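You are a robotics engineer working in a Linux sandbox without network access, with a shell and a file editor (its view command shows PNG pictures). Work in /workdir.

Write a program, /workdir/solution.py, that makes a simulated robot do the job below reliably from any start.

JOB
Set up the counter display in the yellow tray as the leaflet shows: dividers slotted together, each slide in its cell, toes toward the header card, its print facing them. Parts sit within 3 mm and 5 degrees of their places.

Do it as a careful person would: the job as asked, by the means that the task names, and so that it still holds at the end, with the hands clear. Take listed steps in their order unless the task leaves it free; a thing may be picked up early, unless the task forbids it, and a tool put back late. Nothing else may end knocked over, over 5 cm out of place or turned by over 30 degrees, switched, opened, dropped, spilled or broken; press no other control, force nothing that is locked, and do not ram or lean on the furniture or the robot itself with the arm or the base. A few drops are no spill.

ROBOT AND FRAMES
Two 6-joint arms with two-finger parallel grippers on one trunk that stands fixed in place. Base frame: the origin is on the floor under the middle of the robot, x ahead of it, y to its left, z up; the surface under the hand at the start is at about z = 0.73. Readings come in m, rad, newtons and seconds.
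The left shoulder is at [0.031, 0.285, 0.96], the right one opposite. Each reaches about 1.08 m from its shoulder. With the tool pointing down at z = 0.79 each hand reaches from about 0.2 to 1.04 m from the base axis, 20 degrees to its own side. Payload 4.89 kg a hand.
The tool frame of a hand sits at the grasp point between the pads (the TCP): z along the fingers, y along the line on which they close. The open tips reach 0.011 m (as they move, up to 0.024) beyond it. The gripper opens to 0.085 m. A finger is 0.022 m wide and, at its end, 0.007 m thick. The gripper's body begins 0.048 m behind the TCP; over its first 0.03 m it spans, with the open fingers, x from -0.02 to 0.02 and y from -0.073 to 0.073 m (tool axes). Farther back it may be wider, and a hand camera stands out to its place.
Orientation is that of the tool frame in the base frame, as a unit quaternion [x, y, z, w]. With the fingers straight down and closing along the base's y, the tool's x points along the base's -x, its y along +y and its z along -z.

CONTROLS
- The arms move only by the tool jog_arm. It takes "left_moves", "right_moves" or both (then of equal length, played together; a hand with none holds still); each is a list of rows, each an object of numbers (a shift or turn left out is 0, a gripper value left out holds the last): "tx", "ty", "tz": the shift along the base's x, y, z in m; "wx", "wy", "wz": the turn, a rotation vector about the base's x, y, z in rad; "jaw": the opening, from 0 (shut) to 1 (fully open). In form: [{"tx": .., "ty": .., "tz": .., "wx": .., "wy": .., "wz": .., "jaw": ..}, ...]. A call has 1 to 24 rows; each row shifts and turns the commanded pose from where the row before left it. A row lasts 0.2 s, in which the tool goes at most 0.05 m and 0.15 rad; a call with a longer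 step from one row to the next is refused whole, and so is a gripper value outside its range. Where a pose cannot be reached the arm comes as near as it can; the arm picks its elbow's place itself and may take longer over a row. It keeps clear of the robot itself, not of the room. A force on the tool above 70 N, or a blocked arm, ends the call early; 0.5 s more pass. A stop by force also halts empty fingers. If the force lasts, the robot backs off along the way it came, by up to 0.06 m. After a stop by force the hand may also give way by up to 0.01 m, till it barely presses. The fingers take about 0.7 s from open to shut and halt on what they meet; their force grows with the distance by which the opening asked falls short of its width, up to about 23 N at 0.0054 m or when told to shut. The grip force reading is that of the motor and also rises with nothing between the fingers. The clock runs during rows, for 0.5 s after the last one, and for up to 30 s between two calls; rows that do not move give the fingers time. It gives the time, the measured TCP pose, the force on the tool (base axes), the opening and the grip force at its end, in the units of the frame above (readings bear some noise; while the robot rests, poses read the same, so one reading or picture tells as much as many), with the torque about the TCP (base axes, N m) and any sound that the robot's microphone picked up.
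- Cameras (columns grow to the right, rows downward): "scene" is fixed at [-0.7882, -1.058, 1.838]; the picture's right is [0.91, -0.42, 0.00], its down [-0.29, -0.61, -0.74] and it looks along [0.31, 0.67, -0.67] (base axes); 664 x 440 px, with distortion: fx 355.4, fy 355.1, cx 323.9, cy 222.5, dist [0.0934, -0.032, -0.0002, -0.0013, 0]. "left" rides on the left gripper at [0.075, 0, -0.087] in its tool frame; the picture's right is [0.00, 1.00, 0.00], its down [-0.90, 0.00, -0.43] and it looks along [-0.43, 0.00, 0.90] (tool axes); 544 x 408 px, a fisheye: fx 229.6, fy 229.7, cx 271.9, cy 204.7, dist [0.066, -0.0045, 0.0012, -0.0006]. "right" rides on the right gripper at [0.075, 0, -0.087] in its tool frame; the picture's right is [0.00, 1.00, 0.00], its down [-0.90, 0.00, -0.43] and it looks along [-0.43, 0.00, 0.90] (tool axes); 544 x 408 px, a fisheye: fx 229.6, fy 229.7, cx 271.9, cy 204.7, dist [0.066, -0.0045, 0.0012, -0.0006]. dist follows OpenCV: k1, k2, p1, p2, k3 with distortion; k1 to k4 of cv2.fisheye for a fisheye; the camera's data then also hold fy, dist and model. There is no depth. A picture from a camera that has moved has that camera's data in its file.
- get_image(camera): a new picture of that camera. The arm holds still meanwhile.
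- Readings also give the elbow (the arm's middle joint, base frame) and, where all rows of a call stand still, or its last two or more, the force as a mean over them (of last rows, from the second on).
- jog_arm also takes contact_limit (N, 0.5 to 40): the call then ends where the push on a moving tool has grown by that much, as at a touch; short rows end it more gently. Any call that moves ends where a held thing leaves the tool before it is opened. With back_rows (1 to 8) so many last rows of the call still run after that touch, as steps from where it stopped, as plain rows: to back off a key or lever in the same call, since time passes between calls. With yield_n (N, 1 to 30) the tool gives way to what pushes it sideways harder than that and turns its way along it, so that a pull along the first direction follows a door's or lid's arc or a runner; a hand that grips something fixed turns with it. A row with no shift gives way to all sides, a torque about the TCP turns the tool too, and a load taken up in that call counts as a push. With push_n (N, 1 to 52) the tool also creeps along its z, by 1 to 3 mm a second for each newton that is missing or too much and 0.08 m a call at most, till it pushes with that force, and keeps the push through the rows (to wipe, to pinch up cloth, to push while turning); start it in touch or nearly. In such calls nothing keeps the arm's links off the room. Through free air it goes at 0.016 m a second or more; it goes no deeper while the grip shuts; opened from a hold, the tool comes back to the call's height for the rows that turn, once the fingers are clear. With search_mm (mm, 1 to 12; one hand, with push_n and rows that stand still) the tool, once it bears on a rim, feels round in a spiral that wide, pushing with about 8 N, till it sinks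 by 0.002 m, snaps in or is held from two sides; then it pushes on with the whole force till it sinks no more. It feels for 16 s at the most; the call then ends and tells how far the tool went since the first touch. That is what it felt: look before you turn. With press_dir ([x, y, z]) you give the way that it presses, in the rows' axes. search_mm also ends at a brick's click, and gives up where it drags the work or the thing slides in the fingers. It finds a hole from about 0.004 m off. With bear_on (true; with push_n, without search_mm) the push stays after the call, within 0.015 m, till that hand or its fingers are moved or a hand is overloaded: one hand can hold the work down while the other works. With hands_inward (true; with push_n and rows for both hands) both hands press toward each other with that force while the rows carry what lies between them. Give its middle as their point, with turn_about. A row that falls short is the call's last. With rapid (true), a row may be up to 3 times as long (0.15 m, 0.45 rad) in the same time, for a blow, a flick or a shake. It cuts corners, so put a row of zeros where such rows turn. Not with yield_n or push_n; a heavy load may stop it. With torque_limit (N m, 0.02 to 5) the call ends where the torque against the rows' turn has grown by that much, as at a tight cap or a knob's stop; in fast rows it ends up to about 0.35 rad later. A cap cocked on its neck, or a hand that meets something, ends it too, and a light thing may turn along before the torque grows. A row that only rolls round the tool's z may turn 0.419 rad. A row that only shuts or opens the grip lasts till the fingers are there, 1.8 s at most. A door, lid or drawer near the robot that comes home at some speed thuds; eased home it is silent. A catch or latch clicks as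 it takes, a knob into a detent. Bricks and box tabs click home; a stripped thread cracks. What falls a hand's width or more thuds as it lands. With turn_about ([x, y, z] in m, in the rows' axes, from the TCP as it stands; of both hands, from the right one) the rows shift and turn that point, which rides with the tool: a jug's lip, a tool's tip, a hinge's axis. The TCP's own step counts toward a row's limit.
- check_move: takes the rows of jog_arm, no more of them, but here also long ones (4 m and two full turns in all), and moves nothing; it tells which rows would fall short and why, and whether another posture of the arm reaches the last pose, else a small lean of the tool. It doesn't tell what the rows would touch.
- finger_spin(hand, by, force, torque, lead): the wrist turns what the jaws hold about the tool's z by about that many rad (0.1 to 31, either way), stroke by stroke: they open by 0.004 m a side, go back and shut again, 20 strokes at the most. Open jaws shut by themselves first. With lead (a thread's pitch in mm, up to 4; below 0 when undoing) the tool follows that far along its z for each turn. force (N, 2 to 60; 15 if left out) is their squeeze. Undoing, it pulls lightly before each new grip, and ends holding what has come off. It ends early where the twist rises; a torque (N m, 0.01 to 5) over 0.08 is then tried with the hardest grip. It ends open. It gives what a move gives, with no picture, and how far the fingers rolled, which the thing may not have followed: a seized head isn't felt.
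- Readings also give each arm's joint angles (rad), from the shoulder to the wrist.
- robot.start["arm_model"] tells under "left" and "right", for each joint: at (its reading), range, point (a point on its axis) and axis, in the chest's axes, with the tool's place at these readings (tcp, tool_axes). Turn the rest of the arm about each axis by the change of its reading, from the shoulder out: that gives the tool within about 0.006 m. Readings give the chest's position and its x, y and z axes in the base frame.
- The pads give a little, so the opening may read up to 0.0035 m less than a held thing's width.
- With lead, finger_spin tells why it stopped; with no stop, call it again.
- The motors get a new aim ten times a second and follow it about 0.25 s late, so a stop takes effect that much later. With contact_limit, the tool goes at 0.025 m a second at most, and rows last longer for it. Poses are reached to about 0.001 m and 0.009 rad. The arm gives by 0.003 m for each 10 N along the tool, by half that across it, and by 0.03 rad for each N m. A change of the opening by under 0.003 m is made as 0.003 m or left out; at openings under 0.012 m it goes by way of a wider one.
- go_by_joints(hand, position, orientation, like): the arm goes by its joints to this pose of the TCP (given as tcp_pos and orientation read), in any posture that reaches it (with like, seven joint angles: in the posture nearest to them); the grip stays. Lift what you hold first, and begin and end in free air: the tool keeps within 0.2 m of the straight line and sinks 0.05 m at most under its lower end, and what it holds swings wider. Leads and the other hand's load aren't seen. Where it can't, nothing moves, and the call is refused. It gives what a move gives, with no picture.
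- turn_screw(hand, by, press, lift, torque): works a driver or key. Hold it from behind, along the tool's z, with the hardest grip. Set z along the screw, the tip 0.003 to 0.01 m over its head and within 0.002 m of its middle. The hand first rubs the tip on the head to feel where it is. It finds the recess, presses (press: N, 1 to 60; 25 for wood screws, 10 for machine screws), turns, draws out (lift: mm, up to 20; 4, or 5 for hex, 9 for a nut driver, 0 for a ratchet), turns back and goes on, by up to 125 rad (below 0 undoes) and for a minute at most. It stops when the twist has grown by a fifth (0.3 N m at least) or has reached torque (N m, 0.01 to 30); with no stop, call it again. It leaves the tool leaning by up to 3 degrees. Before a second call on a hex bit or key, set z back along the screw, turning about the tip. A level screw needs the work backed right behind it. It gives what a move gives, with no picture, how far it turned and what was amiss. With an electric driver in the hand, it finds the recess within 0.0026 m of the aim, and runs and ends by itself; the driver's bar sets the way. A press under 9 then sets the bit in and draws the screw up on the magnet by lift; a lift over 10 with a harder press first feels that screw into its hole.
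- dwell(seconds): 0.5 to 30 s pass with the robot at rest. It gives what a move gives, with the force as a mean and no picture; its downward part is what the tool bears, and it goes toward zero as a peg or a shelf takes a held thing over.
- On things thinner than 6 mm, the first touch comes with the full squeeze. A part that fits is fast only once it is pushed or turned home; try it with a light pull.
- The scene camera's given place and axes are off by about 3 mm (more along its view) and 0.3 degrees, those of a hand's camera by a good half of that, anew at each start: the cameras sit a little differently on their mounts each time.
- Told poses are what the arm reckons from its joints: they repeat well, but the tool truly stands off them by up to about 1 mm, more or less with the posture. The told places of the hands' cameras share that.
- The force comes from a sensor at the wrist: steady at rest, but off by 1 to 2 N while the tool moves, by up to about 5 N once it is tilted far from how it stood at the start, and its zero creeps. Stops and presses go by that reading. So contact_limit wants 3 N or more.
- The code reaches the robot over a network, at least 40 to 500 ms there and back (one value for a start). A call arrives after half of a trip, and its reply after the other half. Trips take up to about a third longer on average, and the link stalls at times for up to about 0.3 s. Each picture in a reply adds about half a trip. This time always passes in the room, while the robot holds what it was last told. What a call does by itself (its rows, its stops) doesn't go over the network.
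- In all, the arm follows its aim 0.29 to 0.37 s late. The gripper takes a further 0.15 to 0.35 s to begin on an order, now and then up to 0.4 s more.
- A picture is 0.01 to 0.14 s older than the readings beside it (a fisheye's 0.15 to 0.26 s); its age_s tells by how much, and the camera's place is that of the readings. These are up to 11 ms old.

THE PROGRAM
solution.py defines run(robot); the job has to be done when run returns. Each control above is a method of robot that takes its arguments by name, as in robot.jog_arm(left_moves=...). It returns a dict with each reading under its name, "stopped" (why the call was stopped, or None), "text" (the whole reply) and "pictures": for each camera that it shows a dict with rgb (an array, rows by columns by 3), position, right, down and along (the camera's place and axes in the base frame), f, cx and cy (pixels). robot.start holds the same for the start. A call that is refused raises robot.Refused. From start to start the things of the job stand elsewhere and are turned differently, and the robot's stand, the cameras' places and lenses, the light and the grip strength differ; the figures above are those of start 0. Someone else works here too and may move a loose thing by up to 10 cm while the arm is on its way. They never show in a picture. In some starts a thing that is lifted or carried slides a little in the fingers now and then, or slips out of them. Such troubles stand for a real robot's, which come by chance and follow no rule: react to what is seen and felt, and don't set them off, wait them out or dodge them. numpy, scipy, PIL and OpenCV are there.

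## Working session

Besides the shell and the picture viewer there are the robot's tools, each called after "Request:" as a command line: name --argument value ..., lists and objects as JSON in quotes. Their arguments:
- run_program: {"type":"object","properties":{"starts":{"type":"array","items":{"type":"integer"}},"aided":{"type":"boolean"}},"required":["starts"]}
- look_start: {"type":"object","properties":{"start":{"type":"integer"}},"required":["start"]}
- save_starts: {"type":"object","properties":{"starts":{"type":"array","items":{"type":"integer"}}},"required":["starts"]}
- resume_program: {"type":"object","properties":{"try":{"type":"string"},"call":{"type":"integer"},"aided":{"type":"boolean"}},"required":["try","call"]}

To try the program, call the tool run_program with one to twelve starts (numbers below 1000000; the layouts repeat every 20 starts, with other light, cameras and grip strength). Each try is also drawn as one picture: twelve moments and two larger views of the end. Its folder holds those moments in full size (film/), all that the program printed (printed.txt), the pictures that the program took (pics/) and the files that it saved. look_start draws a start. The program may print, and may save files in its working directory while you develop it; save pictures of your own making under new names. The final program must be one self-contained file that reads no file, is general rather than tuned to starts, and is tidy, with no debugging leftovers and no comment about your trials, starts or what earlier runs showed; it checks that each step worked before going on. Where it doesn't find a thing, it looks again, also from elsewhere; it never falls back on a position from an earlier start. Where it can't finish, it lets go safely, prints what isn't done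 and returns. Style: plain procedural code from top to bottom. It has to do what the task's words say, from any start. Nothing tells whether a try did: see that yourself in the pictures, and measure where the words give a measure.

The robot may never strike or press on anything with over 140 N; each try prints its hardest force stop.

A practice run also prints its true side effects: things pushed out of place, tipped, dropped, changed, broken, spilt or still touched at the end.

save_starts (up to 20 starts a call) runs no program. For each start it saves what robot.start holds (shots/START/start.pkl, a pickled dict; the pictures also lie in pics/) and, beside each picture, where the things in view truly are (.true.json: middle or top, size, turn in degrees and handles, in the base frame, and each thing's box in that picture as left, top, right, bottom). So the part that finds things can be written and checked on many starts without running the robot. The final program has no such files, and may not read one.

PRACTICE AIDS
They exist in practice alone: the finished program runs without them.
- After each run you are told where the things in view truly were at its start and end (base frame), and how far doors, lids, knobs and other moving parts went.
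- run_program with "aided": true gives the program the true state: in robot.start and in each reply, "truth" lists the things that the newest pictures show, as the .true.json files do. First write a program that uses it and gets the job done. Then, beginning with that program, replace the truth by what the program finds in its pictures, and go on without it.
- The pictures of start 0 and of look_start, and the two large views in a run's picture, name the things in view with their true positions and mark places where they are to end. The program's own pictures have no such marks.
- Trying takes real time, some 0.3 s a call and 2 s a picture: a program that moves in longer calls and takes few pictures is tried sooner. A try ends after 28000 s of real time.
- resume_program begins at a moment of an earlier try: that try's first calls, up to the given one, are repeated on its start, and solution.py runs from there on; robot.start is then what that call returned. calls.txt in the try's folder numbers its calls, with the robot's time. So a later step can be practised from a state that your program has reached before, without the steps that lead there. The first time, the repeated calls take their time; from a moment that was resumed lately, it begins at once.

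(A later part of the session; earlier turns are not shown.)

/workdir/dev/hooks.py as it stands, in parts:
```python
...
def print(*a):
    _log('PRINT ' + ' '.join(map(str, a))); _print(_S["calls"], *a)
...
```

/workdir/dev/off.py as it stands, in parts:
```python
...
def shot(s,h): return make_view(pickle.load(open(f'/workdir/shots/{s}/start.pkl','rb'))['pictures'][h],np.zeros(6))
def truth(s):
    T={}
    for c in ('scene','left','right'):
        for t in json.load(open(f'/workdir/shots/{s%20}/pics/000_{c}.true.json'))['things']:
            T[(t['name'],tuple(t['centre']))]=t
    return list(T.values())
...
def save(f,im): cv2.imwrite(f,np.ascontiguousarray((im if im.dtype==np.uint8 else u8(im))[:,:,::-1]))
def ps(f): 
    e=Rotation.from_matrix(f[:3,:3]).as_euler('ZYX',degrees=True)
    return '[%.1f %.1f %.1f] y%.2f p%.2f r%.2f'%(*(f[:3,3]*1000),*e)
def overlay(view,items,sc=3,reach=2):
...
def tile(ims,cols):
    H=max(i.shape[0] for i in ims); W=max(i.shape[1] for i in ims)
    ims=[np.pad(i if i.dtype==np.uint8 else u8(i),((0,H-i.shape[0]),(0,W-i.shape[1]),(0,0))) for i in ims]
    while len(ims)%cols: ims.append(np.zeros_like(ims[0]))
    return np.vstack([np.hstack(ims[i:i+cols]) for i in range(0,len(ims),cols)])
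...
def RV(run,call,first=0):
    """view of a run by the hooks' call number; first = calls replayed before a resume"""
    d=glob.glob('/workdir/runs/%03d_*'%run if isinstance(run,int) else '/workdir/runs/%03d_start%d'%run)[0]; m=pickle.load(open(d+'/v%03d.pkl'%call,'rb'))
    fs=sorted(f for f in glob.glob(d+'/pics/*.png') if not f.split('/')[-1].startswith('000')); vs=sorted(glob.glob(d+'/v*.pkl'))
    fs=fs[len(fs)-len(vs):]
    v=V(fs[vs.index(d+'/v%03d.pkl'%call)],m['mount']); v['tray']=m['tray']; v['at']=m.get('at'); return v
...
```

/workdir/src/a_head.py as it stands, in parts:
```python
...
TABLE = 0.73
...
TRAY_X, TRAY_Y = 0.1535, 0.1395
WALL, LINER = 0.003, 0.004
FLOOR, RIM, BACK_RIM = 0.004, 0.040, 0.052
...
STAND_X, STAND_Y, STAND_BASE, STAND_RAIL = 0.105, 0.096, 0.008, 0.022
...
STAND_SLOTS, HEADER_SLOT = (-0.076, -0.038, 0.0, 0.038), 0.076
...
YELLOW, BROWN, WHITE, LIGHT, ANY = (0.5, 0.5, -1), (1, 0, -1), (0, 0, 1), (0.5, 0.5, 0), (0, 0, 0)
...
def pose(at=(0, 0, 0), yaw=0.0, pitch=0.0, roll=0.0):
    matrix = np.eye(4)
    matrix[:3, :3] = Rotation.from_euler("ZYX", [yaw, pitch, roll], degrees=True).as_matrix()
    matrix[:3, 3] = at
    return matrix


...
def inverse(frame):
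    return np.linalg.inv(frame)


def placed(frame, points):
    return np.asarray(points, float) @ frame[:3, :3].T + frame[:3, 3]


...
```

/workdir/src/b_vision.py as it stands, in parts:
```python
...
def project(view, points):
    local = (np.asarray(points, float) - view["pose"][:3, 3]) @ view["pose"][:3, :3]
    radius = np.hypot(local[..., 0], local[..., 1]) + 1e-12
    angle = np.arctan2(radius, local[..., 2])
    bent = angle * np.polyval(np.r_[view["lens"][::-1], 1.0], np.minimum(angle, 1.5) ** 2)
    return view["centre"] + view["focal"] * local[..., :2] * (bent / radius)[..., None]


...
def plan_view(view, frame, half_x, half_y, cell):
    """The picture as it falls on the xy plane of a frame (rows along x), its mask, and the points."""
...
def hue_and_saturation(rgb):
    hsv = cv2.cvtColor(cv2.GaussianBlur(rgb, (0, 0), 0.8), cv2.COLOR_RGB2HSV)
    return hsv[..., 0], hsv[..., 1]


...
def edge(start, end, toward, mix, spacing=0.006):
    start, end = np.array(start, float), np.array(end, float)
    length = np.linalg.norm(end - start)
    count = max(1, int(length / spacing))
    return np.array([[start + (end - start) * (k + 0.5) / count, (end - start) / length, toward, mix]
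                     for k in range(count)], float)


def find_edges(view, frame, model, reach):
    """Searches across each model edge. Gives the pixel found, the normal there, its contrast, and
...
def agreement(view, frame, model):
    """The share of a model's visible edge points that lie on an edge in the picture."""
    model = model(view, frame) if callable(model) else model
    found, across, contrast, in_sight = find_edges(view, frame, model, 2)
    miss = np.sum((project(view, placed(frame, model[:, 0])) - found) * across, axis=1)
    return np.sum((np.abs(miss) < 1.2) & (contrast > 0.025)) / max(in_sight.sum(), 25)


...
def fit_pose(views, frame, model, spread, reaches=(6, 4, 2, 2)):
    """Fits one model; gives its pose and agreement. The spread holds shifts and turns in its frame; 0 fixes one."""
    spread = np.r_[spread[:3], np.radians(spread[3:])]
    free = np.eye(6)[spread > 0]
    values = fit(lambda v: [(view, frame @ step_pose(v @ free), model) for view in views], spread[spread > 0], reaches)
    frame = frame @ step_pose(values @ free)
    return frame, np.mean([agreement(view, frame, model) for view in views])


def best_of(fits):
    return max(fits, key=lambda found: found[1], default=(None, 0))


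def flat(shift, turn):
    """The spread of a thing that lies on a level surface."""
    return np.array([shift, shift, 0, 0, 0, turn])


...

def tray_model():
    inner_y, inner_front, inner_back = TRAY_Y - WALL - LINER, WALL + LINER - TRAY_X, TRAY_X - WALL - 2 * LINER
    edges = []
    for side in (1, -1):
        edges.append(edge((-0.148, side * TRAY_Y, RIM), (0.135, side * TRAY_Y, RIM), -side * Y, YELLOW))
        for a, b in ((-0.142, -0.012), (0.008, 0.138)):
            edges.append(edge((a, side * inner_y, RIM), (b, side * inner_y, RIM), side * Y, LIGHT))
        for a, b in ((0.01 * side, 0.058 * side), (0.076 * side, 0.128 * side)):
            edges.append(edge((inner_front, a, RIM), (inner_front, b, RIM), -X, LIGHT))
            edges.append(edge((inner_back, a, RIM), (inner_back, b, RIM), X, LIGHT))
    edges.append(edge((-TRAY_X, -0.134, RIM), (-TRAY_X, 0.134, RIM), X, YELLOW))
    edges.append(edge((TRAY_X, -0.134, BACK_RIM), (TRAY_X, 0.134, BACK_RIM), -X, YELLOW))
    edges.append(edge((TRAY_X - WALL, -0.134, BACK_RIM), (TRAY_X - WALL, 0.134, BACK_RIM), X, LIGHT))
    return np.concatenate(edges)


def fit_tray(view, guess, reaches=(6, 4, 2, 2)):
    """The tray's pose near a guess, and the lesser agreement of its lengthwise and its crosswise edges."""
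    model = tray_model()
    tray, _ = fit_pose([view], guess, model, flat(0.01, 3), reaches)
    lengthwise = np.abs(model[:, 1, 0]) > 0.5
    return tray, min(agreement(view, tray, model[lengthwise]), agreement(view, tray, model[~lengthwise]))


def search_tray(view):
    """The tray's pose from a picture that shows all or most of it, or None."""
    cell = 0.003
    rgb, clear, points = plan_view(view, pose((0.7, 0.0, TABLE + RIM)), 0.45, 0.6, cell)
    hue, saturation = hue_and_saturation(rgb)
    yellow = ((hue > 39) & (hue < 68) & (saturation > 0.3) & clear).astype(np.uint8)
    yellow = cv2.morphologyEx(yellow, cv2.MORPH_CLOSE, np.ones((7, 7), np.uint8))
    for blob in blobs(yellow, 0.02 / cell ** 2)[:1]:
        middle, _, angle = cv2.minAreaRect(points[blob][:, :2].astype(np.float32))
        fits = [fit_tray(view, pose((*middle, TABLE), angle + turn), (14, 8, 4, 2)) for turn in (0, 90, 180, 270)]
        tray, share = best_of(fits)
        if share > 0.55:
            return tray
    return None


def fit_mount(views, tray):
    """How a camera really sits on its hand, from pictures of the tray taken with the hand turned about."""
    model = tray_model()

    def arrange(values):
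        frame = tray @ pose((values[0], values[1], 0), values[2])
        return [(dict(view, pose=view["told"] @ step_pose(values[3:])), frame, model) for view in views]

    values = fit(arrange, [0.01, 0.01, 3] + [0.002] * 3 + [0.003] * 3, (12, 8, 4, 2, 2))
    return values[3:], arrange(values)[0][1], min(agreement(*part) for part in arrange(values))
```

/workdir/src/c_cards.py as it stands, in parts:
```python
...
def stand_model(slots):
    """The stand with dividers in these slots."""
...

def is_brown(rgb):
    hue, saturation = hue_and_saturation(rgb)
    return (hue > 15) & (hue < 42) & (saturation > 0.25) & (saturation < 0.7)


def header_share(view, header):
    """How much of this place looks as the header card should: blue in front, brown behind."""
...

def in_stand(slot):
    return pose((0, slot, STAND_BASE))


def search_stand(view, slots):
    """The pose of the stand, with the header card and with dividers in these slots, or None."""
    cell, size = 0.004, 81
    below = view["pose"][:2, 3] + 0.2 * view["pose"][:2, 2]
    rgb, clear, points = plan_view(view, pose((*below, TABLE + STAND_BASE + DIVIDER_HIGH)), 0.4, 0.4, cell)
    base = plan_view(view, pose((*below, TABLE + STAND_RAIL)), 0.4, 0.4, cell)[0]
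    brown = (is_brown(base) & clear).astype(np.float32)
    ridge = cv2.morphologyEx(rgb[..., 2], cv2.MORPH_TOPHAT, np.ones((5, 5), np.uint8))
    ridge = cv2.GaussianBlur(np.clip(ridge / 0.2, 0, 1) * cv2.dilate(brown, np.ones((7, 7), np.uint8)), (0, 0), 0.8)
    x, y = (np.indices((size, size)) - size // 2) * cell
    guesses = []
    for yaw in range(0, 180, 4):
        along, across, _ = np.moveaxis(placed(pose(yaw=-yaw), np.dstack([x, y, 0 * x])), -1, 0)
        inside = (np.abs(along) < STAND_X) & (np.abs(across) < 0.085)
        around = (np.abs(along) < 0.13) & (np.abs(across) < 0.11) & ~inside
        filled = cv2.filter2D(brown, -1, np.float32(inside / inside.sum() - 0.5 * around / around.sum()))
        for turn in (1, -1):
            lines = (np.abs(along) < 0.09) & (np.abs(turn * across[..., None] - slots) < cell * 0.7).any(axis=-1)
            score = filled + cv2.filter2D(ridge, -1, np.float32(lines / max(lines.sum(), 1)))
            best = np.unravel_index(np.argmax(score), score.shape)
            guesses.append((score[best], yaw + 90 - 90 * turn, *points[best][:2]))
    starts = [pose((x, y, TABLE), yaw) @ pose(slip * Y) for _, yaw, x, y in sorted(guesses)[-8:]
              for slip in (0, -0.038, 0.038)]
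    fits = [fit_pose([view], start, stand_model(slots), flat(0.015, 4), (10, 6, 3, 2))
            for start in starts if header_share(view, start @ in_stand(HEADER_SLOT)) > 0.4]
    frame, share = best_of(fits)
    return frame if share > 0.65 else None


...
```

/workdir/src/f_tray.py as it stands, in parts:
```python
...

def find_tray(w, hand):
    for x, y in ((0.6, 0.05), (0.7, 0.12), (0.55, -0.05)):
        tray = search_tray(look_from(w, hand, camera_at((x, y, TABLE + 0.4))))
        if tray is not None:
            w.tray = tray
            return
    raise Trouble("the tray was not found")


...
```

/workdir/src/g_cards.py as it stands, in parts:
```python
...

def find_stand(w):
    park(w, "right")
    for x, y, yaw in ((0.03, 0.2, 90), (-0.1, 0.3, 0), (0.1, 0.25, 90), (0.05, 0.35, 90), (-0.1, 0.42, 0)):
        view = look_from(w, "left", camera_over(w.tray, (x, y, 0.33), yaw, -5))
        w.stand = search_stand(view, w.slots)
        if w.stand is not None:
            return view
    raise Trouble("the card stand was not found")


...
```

View /tmp/o.png

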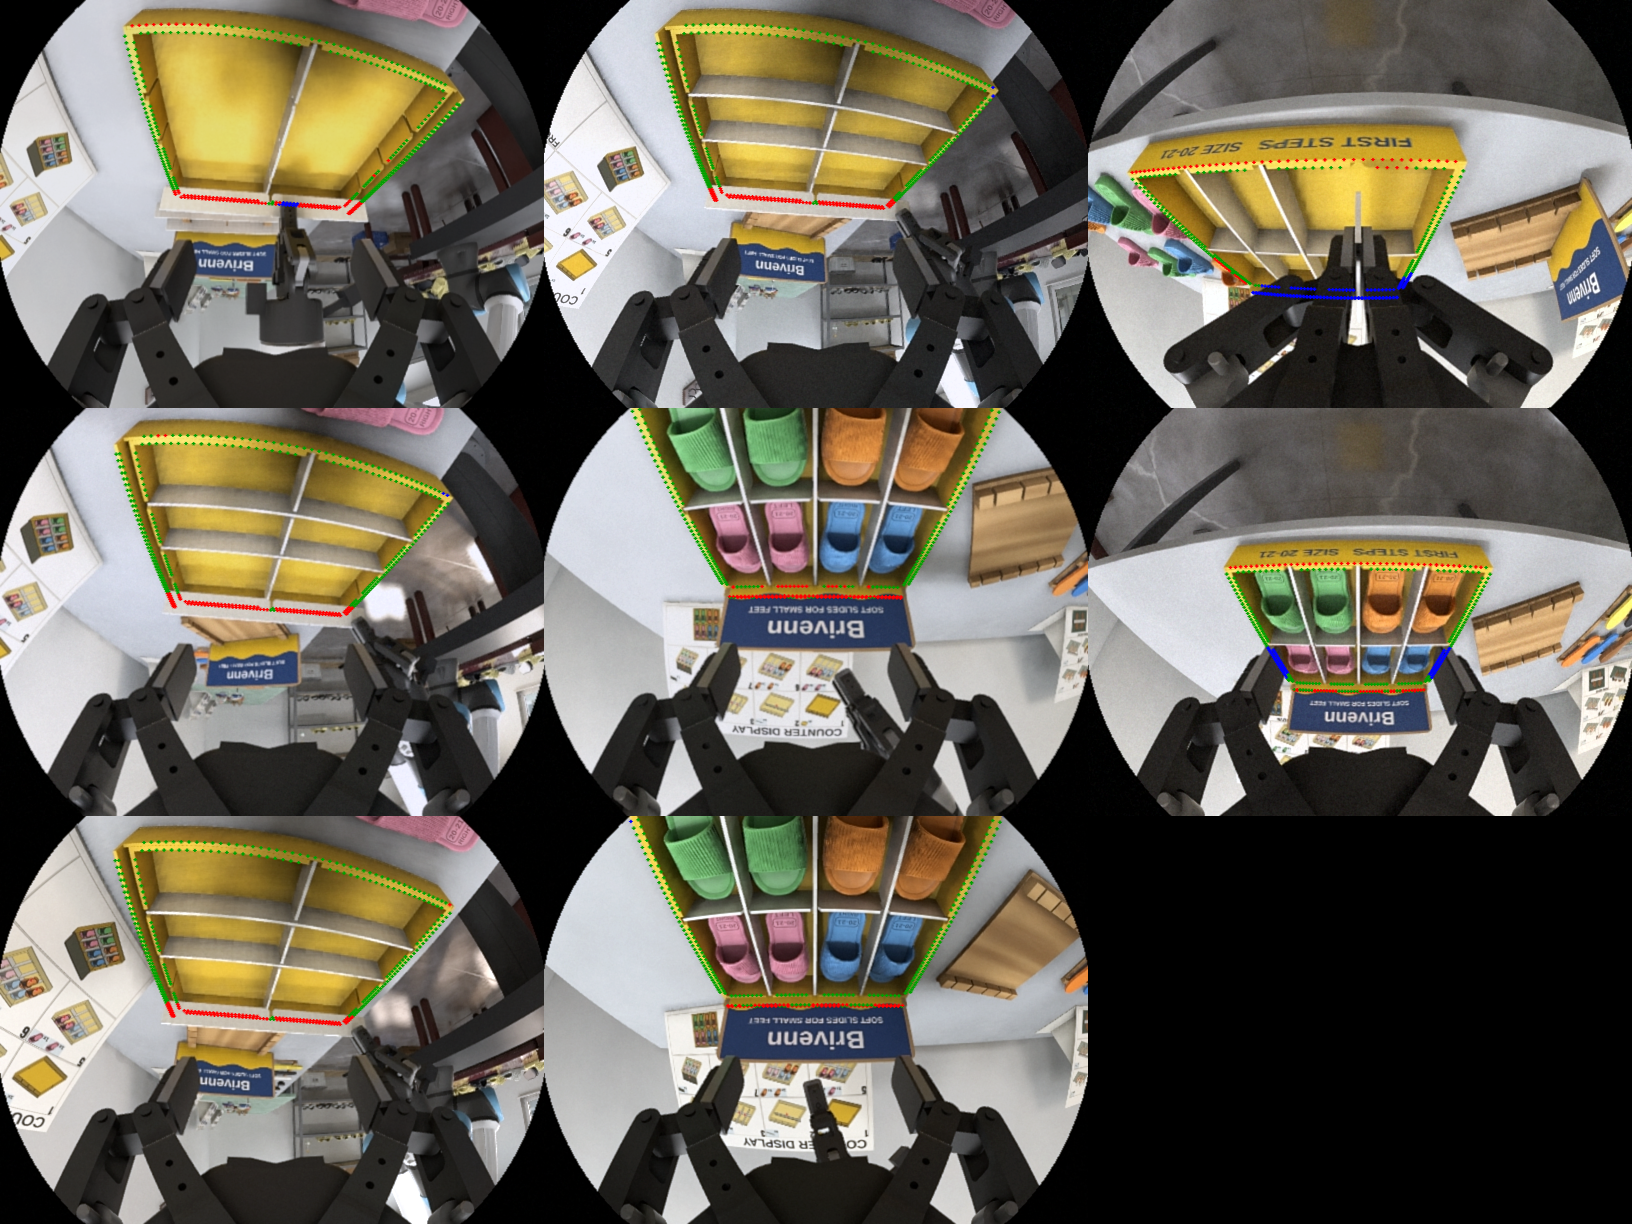

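```bash
cd /workdir && cp src/b_vision.py /tmp/b_old.py && python3 - <<'E'
p='src/b_vision.py'; s=open(p).read()
a=s.index("def tray_model():"); b=s.index("def search_tray(view):")
s=s[:a]+'''def tray_model(view, frame):
    """The tray's outline as a camera sees it, and the inner edges of its rim."""
    x, y, _ = placed(inverse(frame), view["pose"][:3, 3])
    inner_y, inner_front, inner_back = TRAY_Y - WALL - LINER, WALL + LINER - TRAY_X, TRAY_X - WALL - 2 * LINER
    edges = [edge((TRAY_X - WALL, -0.134, BACK_RIM), (TRAY_X - WALL, 0.134, BACK_RIM), X, LIGHT)]
    for side in (1, -1):
        z = 0 if side * y > TRAY_Y else RIM
        edges.append(edge((-0.148, side * TRAY_Y, z), (0.135, side * TRAY_Y, z), -side * Y, YELLOW))
        z = 0 if side * x > TRAY_X else BACK_RIM if side > 0 else RIM
        edges.append(edge((side * TRAY_X, -0.134, z), (side * TRAY_X, 0.134, z), -side * X, YELLOW))
        for a, b in ((-0.142, -0.012), (0.008, 0.138)):
            edges.append(edge((a, side * inner_y, RIM), (b, side * inner_y, RIM), side * Y, LIGHT))
        for a, b in ((0.01 * side, 0.058 * side), (0.076 * side, 0.128 * side)):
            edges.append(edge((inner_front, a, RIM), (inner_front, b, RIM), -X, LIGHT))
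            edges.append(edge((inner_back, a, RIM), (inner_back, b, RIM), X, LIGHT))
    return np.concatenate(edges)


def fit_tray(view, guess, reaches=(6, 4, 2, 2)):
    """The tray's pose near a guess, and the lesser agreement of its lengthwise and its crosswise edges."""
    tray, _ = fit_pose([view], guess, tray_model, flat(0.01, 3), reaches)
    model = tray_model(view, tray)
    lengthwise = np.abs(model[:, 1, 0]) > 0.5
    return tray, min(agreement(view, tray, model[lengthwise]), agreement(view, tray, model[~lengthwise]))


'''+s[b:]
s=s.replace('''    model = tray_model()

    def arrange''','''    def arrange''').replace("frame, model) for view in views]\n\n    values","frame, tray_model) for view in views]\n\n    values")
open(p,'w').write(s)
p='src/c_cards.py'; s=open(p).read()
a=s.index("def is_brown(rgb):"); b=s.index("def in_stand(slot):")
s=s[:a]+'''def shows_print(view, header):
    """Whether the blue print of the header card is seen at this place."""
    rgb, clear, _ = plan_view(view, header @ pose((0, 0, 0.09), roll=90), 0.12, 0.025, 0.005)
    hue, saturation = hue_and_saturation(rgb)
    blue = (hue > 195) & (hue < 245) & (saturation > 0.3) & clear
    return placed(inverse(header), view["pose"][:3, 3])[1] < 0 and blue.sum() > 0.4 * max(clear.sum(), 100)


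'''+s[b:]
s=s.replace('''    base = plan_view(view, pose((*below, TABLE + STAND_RAIL)), 0.4, 0.4, cell)[0]
    brown = (is_brown(base) & clear).astype(np.float32)
''','''    hue, saturation = hue_and_saturation(plan_view(view, pose((*below, TABLE + STAND_RAIL)), 0.4, 0.4, cell)[0])
    brown = np.float32((hue > 15) & (hue < 42) & (saturation > 0.25) & (saturation < 0.7) & clear)
''').replace("if header_share(view, start @ in_stand(HEADER_SLOT)) > 0.4]","if shows_print(view, start @ in_stand(HEADER_SLOT))]")
open(p,'w').write(s)
E
cat > /tmp/b.py <<'E'
exec(open('/workdir/dev/off.py').read())
import re
from multiprocessing import Pool
O=dict(globals()); exec(open('/tmp/b_old.py').read(),O)
def P(t):
    m=re.search(r'\[(\S+) (\S+) (\S+)\] y(\S+) p(\S+) r(\S+)',t); v=list(map(float,m.groups())); return pose(np.array(v[:3])/1000,*v[3:])
jobs=[]
for s in (2,9,13,17):
    looks=[]; slots=list(STAND_SLOTS); step=0
    for l in open(f'/workdir/runs/012_start{s}/log.txt'):
        c=int(l.split()[0]); who=l.split()[2]
        if '===' in l: step=int(l.split()[3])
        if 'LOOK' in l: looks.append(c)
        if ': tray [' in l: jobs.append((s,c,who,'tray',P(l)))
        if ': mount [' in l: jobs.append((s,looks[-4:],'mount','mount',P(l[l.index('tray'):])))
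        if 'find_stand' in who and 'found' in l and step in (3,16): jobs.append((s,c,'stand','stand',step))
        if 'find_tray' in who and 'found' in l: jobs.append((s,c,'find','find',step))
def f(j):
    s,c,who,what,p=j; out=[]
    if what=='mount':
        vs=[RV((12,s),k) for k in c]
        for F in (O['fit_mount'],fit_mount):
            m,t,sh=F(vs,p); print('mount',s,m*1000,ps(t),'%.2f'%sh)
    elif what=='stand':
        r=search_stand(RV((12,s),c),list(STAND_SLOTS) if p==3 else []); print('stand',s,c,r is not None and ps(r))
    elif what=='find':
        r=search_tray(RV((12,s),c)); print('find',s,c,r is not None and ps(r))
    else:
        v=RV((12,s),c); q0,s0=O['fit_tray'](v,p); q,sh=fit_tray(v,p)
        return who,[s0,sh,*((q-q0)[:2,3]*1000)]
with Pool(2) as p: R=[r for r in p.map(f,jobs) if r]
for k in sorted({r[0] for r in R}):
    a=np.array([r[1] for r in R if r[0]==k]); print(k,len(a),'old min %.2f mean %.2f | new min %.2f mean %.2f | shift'%(a[:,0].min(),a[:,0].mean(),a[:,1].min(),a[:,1].mean()),a[:,2:].mean(0).round(2),np.abs(a[:,2:]).max(0).round(2))
E
OMP_NUM_THREADS=1 python3 /tmp/b.py | sort -s -k1,2
```

```text
find 13 3 [832.1 92.5 730.0] y179.10 p0.00 r0.00
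find 2 3 [776.2 -13.5 730.0] y-1.26 p0.00 r0.00
insert_card<set_divider: 16 old min 0.63 mean 0.93 | new min 0.89 mean 0.98 | shift [0.14 0.41] [0.7  0.81]
insert_card<set_header: 2 old min 0.28 mean 0.38 | new min 0.28 mean 0.38 | shift [-0.  0.] [0. 0.]
mount 13 [-0.2982 -0.6521  2.3915 -2.4018 -0.0748  0.6956] [832.8 92.4 730.0] y179.09 p0.00 r0.00 0.91
mount 13 [-0.3069 -0.7874  2.3611 -2.787  -0.1026  1.0014] [832.8 92.4 730.0] y179.07 p0.00 r0.00 0.91
mount 13 [1.5251 1.2436 0.0462 1.15   0.3222 0.3806] [832.0 90.7 730.0] y179.13 p0.00 r0.00 0.92
mount 13 [ 1.5095  1.0288  0.002   0.5253  0.456  -0.0872] [832.1 90.7 730.0] y179.16 p0.00 r0.00 0.93
mount 2 [ 2.0022  0.9148 -3.2586 -0.525  -2.7138  0.5427] [776.5 -11.6 730.0] y-1.37 p0.00 r0.00 0.87
mount 2 [ 1.958   0.6953 -3.3171 -1.1349 -2.5546  0.3648] [776.5 -11.6 730.0] y-1.36 p0.00 r0.00 0.98
mount 2 [ 1.6708 -0.1938 -3.7557 -0.9424  0.0804  2.2488] [776.1 -13.2 730.0] y-1.45 p0.00 r0.00 0.85
mount 2 [ 1.7693  0.1673 -3.6604  0.0619 -0.3875  3.2672] [776.1 -13.2 730.0] y-1.51 p0.00 r0.00 0.96
see_card<insert_card: 18 old min 0.49 mean 0.70 | new min 0.49 mean 0.70 | shift [0.1  0.45] [0.6  1.32]
see_tray<check_display: 2 old min 0.63 mean 0.74 | new min 0.63 mean 0.74 | shift [0. 0.] [0. 0.]
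see_tray<check_slides: 3 old min 0.97 mean 0.97 | new min 0.97 mean 0.97 | shift [-0.  0.] [0. 0.]
see_tray<insert_card: 18 old min 0.38 mean 0.91 | new min 0.65 mean 0.95 | shift [ 0.12 -0.03] [0.82 0.74]
see_tray<see_slide: 70 old min 0.52 mean 0.95 | new min 0.52 mean 0.95 | shift [0. 0.] [0. 0.]
see_tray<settle_slide: 34 old min 0.88 mean 0.97 | new min 0.88 mean 0.97 | shift [-0. -0.] [0. 0.]
see_tray<shove_tray: 8 old min 0.55 mean 0.82 | new min 0.67 mean 0.88 | shift [0.11 0.02] [0.68 0.07]
stand 13 32 [821.2 354.9 730.0] y3.78 p0.00 r0.00
stand 17 31 [769.3 310.0 730.0] y-17.49 p0.00 r0.00
stand 2 30 [798.2 302.5 730.0] y26.79 p0.00 r0.00
stand 9 275 [767.6 306.8 730.0] y-11.29 p0.00 r0.00
```

```bash
cd /workdir && cat > /tmp/c.py <<'E'
exec(open('/tmp/b.py').read().split('def f(j)')[0])
for s,c,who,what,p in jobs:
    if what=='stand':
        r=search_stand(RV((12,s),c),list(STAND_SLOTS) if p==3 else []); print('stand',s,c,r is not None and ps(r))
    elif what=='find' and c%3==0:
        r=search_tray(RV((12,s),c)); print('find',s,c,r is not None and ps(r))
    elif what=='tray' and who.startswith(('see_card','see_tray<insert','see_tray<shove')):
        v=RV((12,s),c); q,_=O['fit_tray'](v,p); m=tray_model(v,q); m=m[m[:,0,2]==0]
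        if len(m):
            f_,n,con,ins=find_edges(v,q,m,3); pr=project(v,placed(q,m[:,0])); miss=np.sum((f_-pr)*n,1)
            per=np.sum((project(v,placed(q,m[:,0]+1e-3*m[:,2]))-pr)*n,1); ok=con>0.03
            print(s,c,who[:14],ok.sum(),'inward px %.2f mm %.2f'%(np.median(miss[ok]),np.median((miss/per)[ok])))
E
OMP_NUM_THREADS=1 python3 /tmp/c.py 2>&1 | sort -s -k3,3 | grep -v Warn
```

```text
stand 9 23 [766.9 305.4 730.0] y-11.50 p0.00 r0.00
find 2 237 [753.8 -14.0 730.0] y-1.88 p0.00 r0.00
find 13 240 [750.1 89.3 730.0] y179.84 p0.00 r0.00
find 2 273 [753.9 -14.0 730.0] y-1.90 p0.00 r0.00
stand 9 275 [767.6 306.8 730.0] y-11.29 p0.00 r0.00
stand 17 278 False
stand 17 284 False
stand 17 290 False
stand 17 296 False
find 2 3 [776.2 -13.5 730.0] y-1.26 p0.00 r0.00
find 9 3 [706.9 -6.8 730.0] y-2.54 p0.00 r0.00
find 13 3 [832.1 92.5 730.0] y179.10 p0.00 r0.00
find 17 3 [839.5 6.2 730.0] y0.61 p0.00 r0.00
stand 2 30 [798.2 302.5 730.0] y26.79 p0.00 r0.00
stand 17 302 False
find 13 306 [750.0 89.3 730.0] y179.83 p0.00 r0.00
stand 17 31 [769.3 310.0 730.0] y-17.49 p0.00 r0.00
stand 13 32 [821.2 354.9 730.0] y3.78 p0.00 r0.00
stand 2 401 False
stand 2 407 [798.5 302.2 730.0] y26.65 p0.00 r0.00
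find 13 441 [750.2 89.6 730.0] y179.86 p0.00 r0.00
2 43 see_card<inser 44 inward px 0.35 mm 0.44
2 64 see_card<inser 47 inward px 0.77 mm 1.42
2 85 see_card<inser 47 inward px 0.52 mm 0.71
2 106 see_card<inser 39 inward px 0.43 mm 0.45
9 36 see_card<inser 44 inward px 0.77 mm 0.97
9 57 see_card<inser 47 inward px 0.61 mm 1.11
9 78 see_card<inser 47 inward px 0.69 mm 0.91
9 99 see_card<inser 47 inward px 0.54 mm 0.53
13 45 see_card<inser 44 inward px 0.42 mm 0.50
13 66 see_card<inser 47 inward px 0.49 mm 0.47
13 87 see_card<inser 47 inward px 0.52 mm 0.68
13 108 see_card<inser 47 inward px 0.98 mm 1.72
17 43 see_card<inser 44 inward px 0.68 mm 0.84
17 64 see_card<inser 47 inward px 0.66 mm 1.17
17 85 see_card<inser 47 inward px 0.49 mm 0.64
17 106 see_card<inser 42 inward px 0.36 mm 0.36
2 104 see_tray<inser 44 inward px 0.25 mm 0.24
2 418 see_tray<inser 9 inward px 1.54 mm 1.61
9 97 see_tray<inser 44 inward px 0.77 mm 0.70
13 106 see_tray<inser 44 inward px 0.79 mm 0.72
17 104 see_tray<inser 44 inward px 0.99 mm 0.93
2 22 see_tray<shove 44 inward px -0.03 mm -0.04
2 431 see_tray<shove 44 inward px -0.11 mm -0.14
13 23 see_tray<shove 44 inward px 0.37 mm 0.42
17 22 see_tray<shove 44 inward px 0.58 mm 0.64
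```

```bash
cd /workdir && python3 - <<'E'
p='src/b_vision.py'; s=open(p).read()
s=s.replace("z = 0 if side * y > TRAY_Y else RIM","z = 0.0007 if side * y > TRAY_Y else RIM").replace("z = 0 if side * x > TRAY_X","z = 0.0007 if side * x > TRAY_X")
open(p,'w').write(s)
E
cat > /tmp/a.py <<'E'
exec(open('/workdir/dev/off.py').read())
ims=[]
for s,c,p in ((17,278,pose((0.7693,0.310,TABLE),-17.5)),(2,401,pose((0.7982,0.3025,TABLE),26.7)),(2,407,pose((0.7982,0.3025,TABLE),26.7))):
    v=RV((12,s),c); q,sh=fit_pose([v],p,stand_model([]),flat(0.015,4),(10,6,3,2)); print(ps(q),sh,shows_print(v,q@in_stand(HEADER_SLOT)))
    ims.append(overlay(v,[(q,stand_model([]))],2)[:600,150:950])
save('/tmp/o.png',tile(ims,2))
E
python3 /tmp/a.py
```

```text
[769.0 309.0 730.0] y-17.16 p0.00 r0.00 1.0 True
[798.6 302.1 730.0] y26.66 p0.00 r0.00 1.0 True
[798.5 302.2 730.0] y26.65 p0.00 r0.00 1.0 True
```

View /tmp/o.png

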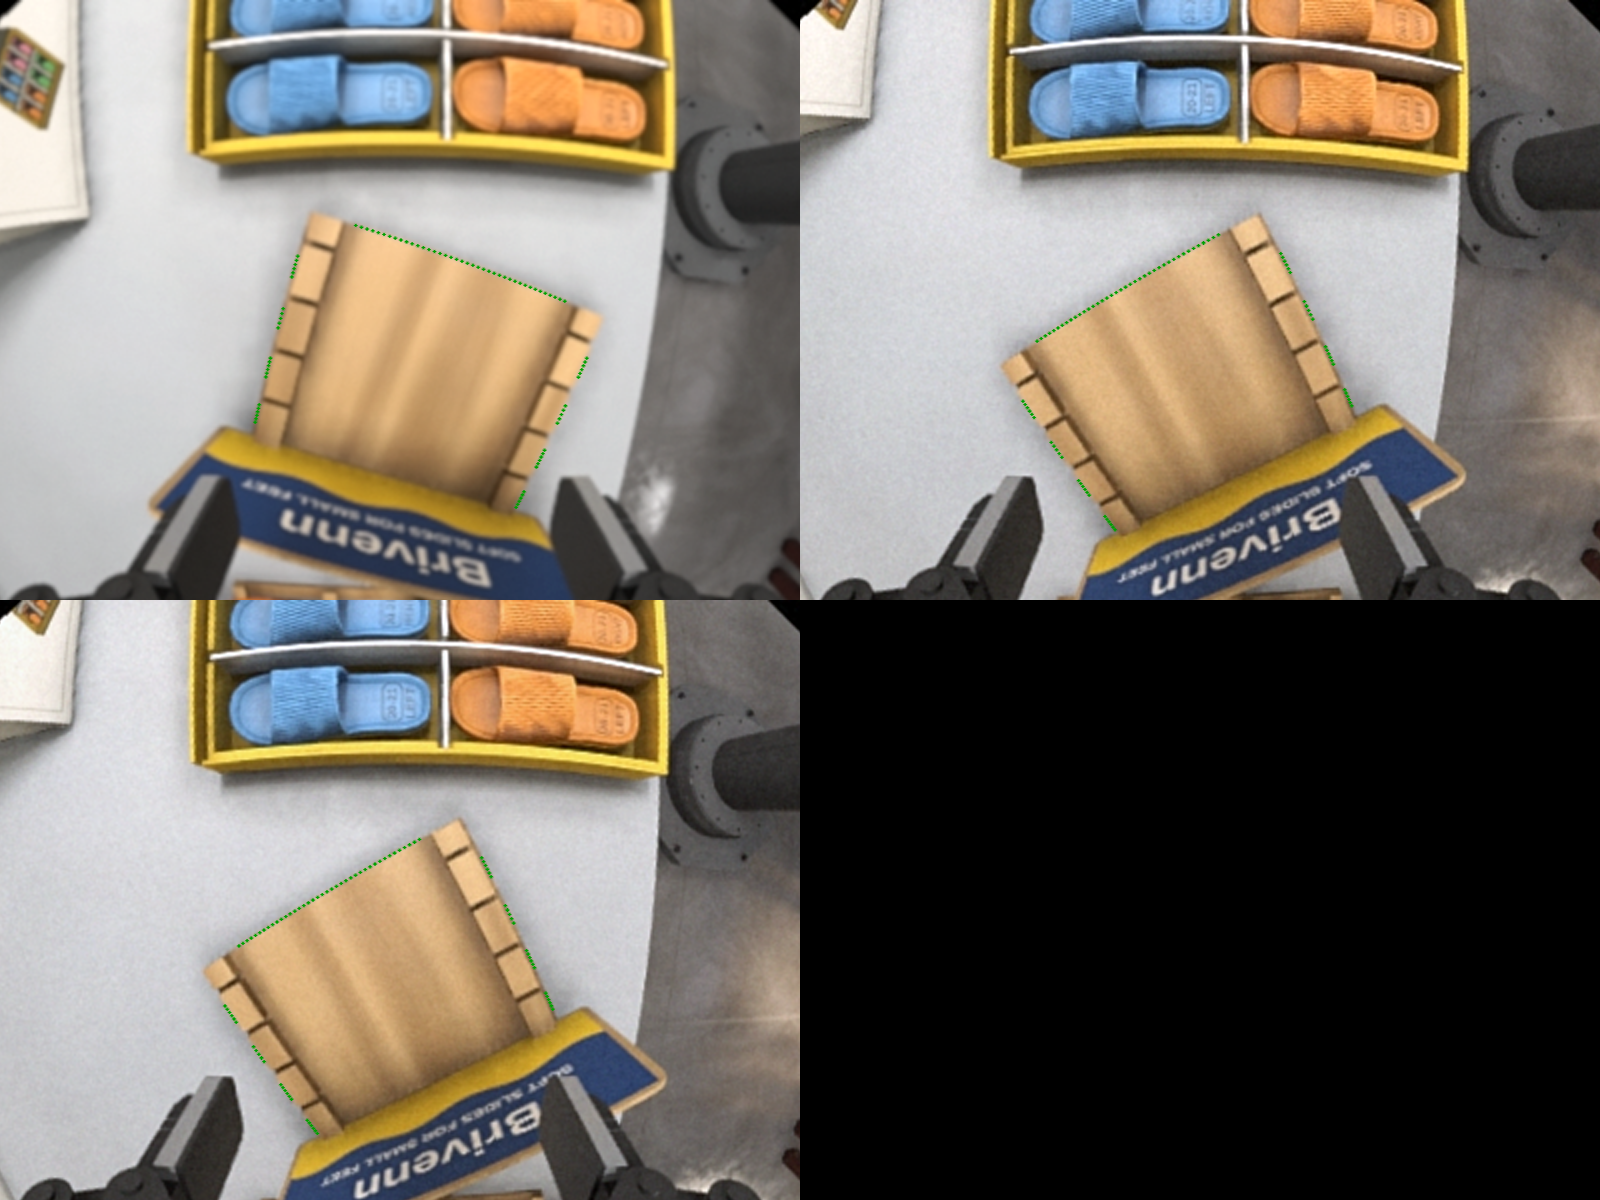

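```bash
cd /workdir && python3 - <<'E'
p='src/c_cards.py'; s=open(p).read()
a=s.index("    starts = [pose((x, y, TABLE), yaw) @ pose(slip * Y)"); b=s.index("    return frame if share > 0.65 else None")
s=s[:a]+'''    starts = [pose((x, y, TABLE), yaw) @ pose(slip * Y) for _, yaw, x, y in sorted(guesses)
              for slip in (0, 0.015, -0.038, 0.038)]
    starts = [start for start in starts if shows_print(view, start @ in_stand(HEADER_SLOT))][-40:]
    frame, share = best_of(fit_pose([view], start, stand_model(slots), flat(0.015, 4), (10, 6, 3, 2))
                           for start in starts)
'''+s[b:]
open(p,'w').write(s)
E
cat > /tmp/c.py <<'E'
exec(open('/tmp/b.py').read().split('def f(j)')[0])
import time
for s,c,who,what,p in jobs:
    if what=='stand':
        t=time.time(); r=search_stand(RV((12,s),c),list(STAND_SLOTS) if p==3 else []); print('stand',s,c,r is not None and ps(r),'%.1fs'%(time.time()-t))
for s in range(20):
    t=[t for t in truth(s) if t['name']=='three-slot divider'][0]; st=[t for t in truth(s) if t['name']=='card stand'][0]; tr=truth(s)[0]
    r=search_stand(shot(s,'left'),list(STAND_SLOTS)); print(s,tr['centre'][:2],st['centre'][:2],t['yaw'],shot(s,'left')['pose'][:3,3],r is not None and ps(r))
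E
OMP_NUM_THREADS=1 python3 /tmp/c.py 2>&1 | grep -v Warn
```

```text
stand 2 30 [798.2 302.5 730.0] y26.79 p0.00 r0.00 0.8s
stand 2 401 [798.6 302.1 730.0] y26.65 p0.00 r0.00 0.5s
stand 2 407 [798.5 302.2 730.0] y26.64 p0.00 r0.00 0.5s
stand 9 23 [766.9 305.4 730.0] y-11.49 p0.00 r0.00 1.1s
stand 9 275 [767.6 306.8 730.0] y-11.28 p0.00 r0.00 0.5s
stand 13 32 [821.2 354.9 730.0] y3.79 p0.00 r0.00 0.6s
stand 17 31 [769.3 310.0 730.0] y-17.49 p0.00 r0.00 0.8s
stand 17 278 [769.0 309.0 730.0] y-17.16 p0.00 r0.00 0.5s
stand 17 284 [768.9 308.7 730.0] y-17.12 p0.00 r0.00 0.5s
stand 17 290 [768.9 308.7 730.0] y-17.20 p0.00 r0.00 0.5s
stand 17 296 [769.1 308.7 730.0] y-17.16 p0.00 r0.00 0.4s
stand 17 302 [769.0 309.0 730.0] y-17.13 p0.00 r0.00 0.5s
0 [0.579, 0.034] [0.572, 0.358] 18.0 [0.4564 0.1809 1.1338] [572.9 358.3 730.0] y18.30 p0.00 r0.00
1 [0.672, 0.055] [0.757, 0.321] -5.0 [0.621  0.2843 1.0714] [754.0 320.9 730.0] y-5.47 p0.00 r0.00
2 [0.775, -0.012] [0.796, 0.304] 27.0 [0.6503 0.2937 1.0718] False
3 [0.673, -0.068] [0.811, 0.216] 14.0 [0.4779 0.0935 1.1358] False
4 [0.582, 0.162] [0.658, 0.462] 24.0 [0.5694 0.4571 1.0887] False
5 [0.72, 0.154] [0.853, 0.429] 1.0 [0.5189 0.2584 1.0647] [856.0 432.0 730.0] y1.27 p0.00 r0.00
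6 [0.773, 0.041] [0.762, 0.364] -7.0 [0.4669 0.1418 1.0895] [764.2 360.9 730.0] y-7.44 p0.00 r0.00
7 [0.705, 0.001] [0.695, 0.291] 8.0 [0.4564 0.1827 1.1523] [693.1 290.6 730.0] y7.90 p0.00 r0.00
8 [0.74, -0.013] [0.863, 0.279] -15.0 [0.517  0.1237 1.0857] [860.6 277.4 730.0] y-15.26 p0.00 r0.00
9 [0.705, -0.006] [0.768, 0.305] -12.0 [0.5657 0.2457 1.0659] [761.2 303.3 730.0] y-11.56 p0.00 r0.00
10 [0.727, 0.135] [0.729, 0.417] -16.0 [0.5596 0.2505 1.1115] [731.5 416.8 730.0] y-16.15 p0.00 r0.00
11 [0.624, -0.012] [0.733, 0.276] 17.0 [0.4752 0.1041 1.1033] [736.2 276.1 730.0] y16.60 p0.00 r0.00
12 [0.74, 0.089] [0.756, 0.371] 6.0 [0.6414 0.3703 1.0744] False
13 [0.833, 0.092] [0.822, 0.356] 4.0 [0.6277 0.3332 1.0797] [819.7 353.8 730.0] y3.76 p0.00 r0.00
14 [0.687, 0.132] [0.683, 0.425] 3.0 [0.5873 0.4036 1.1249] False
15 [0.669, -0.058] [0.754, 0.234] 16.0 [0.5013 0.1551 1.1074] [755.8 233.6 730.0] y15.96 p0.00 r0.00
16 [0.758, 0.082] [0.725, 0.372] 15.0 [0.4408 0.2183 1.1458] [724.7 370.5 730.0] y14.80 p0.00 r0.00
17 [0.84, 0.006] [0.77, 0.31] -18.0 [0.4651 0.1476 1.1456] False
18 [0.691, 0.041] [0.729, 0.364] 10.0 [0.4651 0.1455 1.1455] [724.9 360.8 730.0] y10.43 p0.00 r0.00
19 [0.781, 0.083] [0.859, 0.372] 9.0 [0.5078 0.2539 1.1002] False
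```

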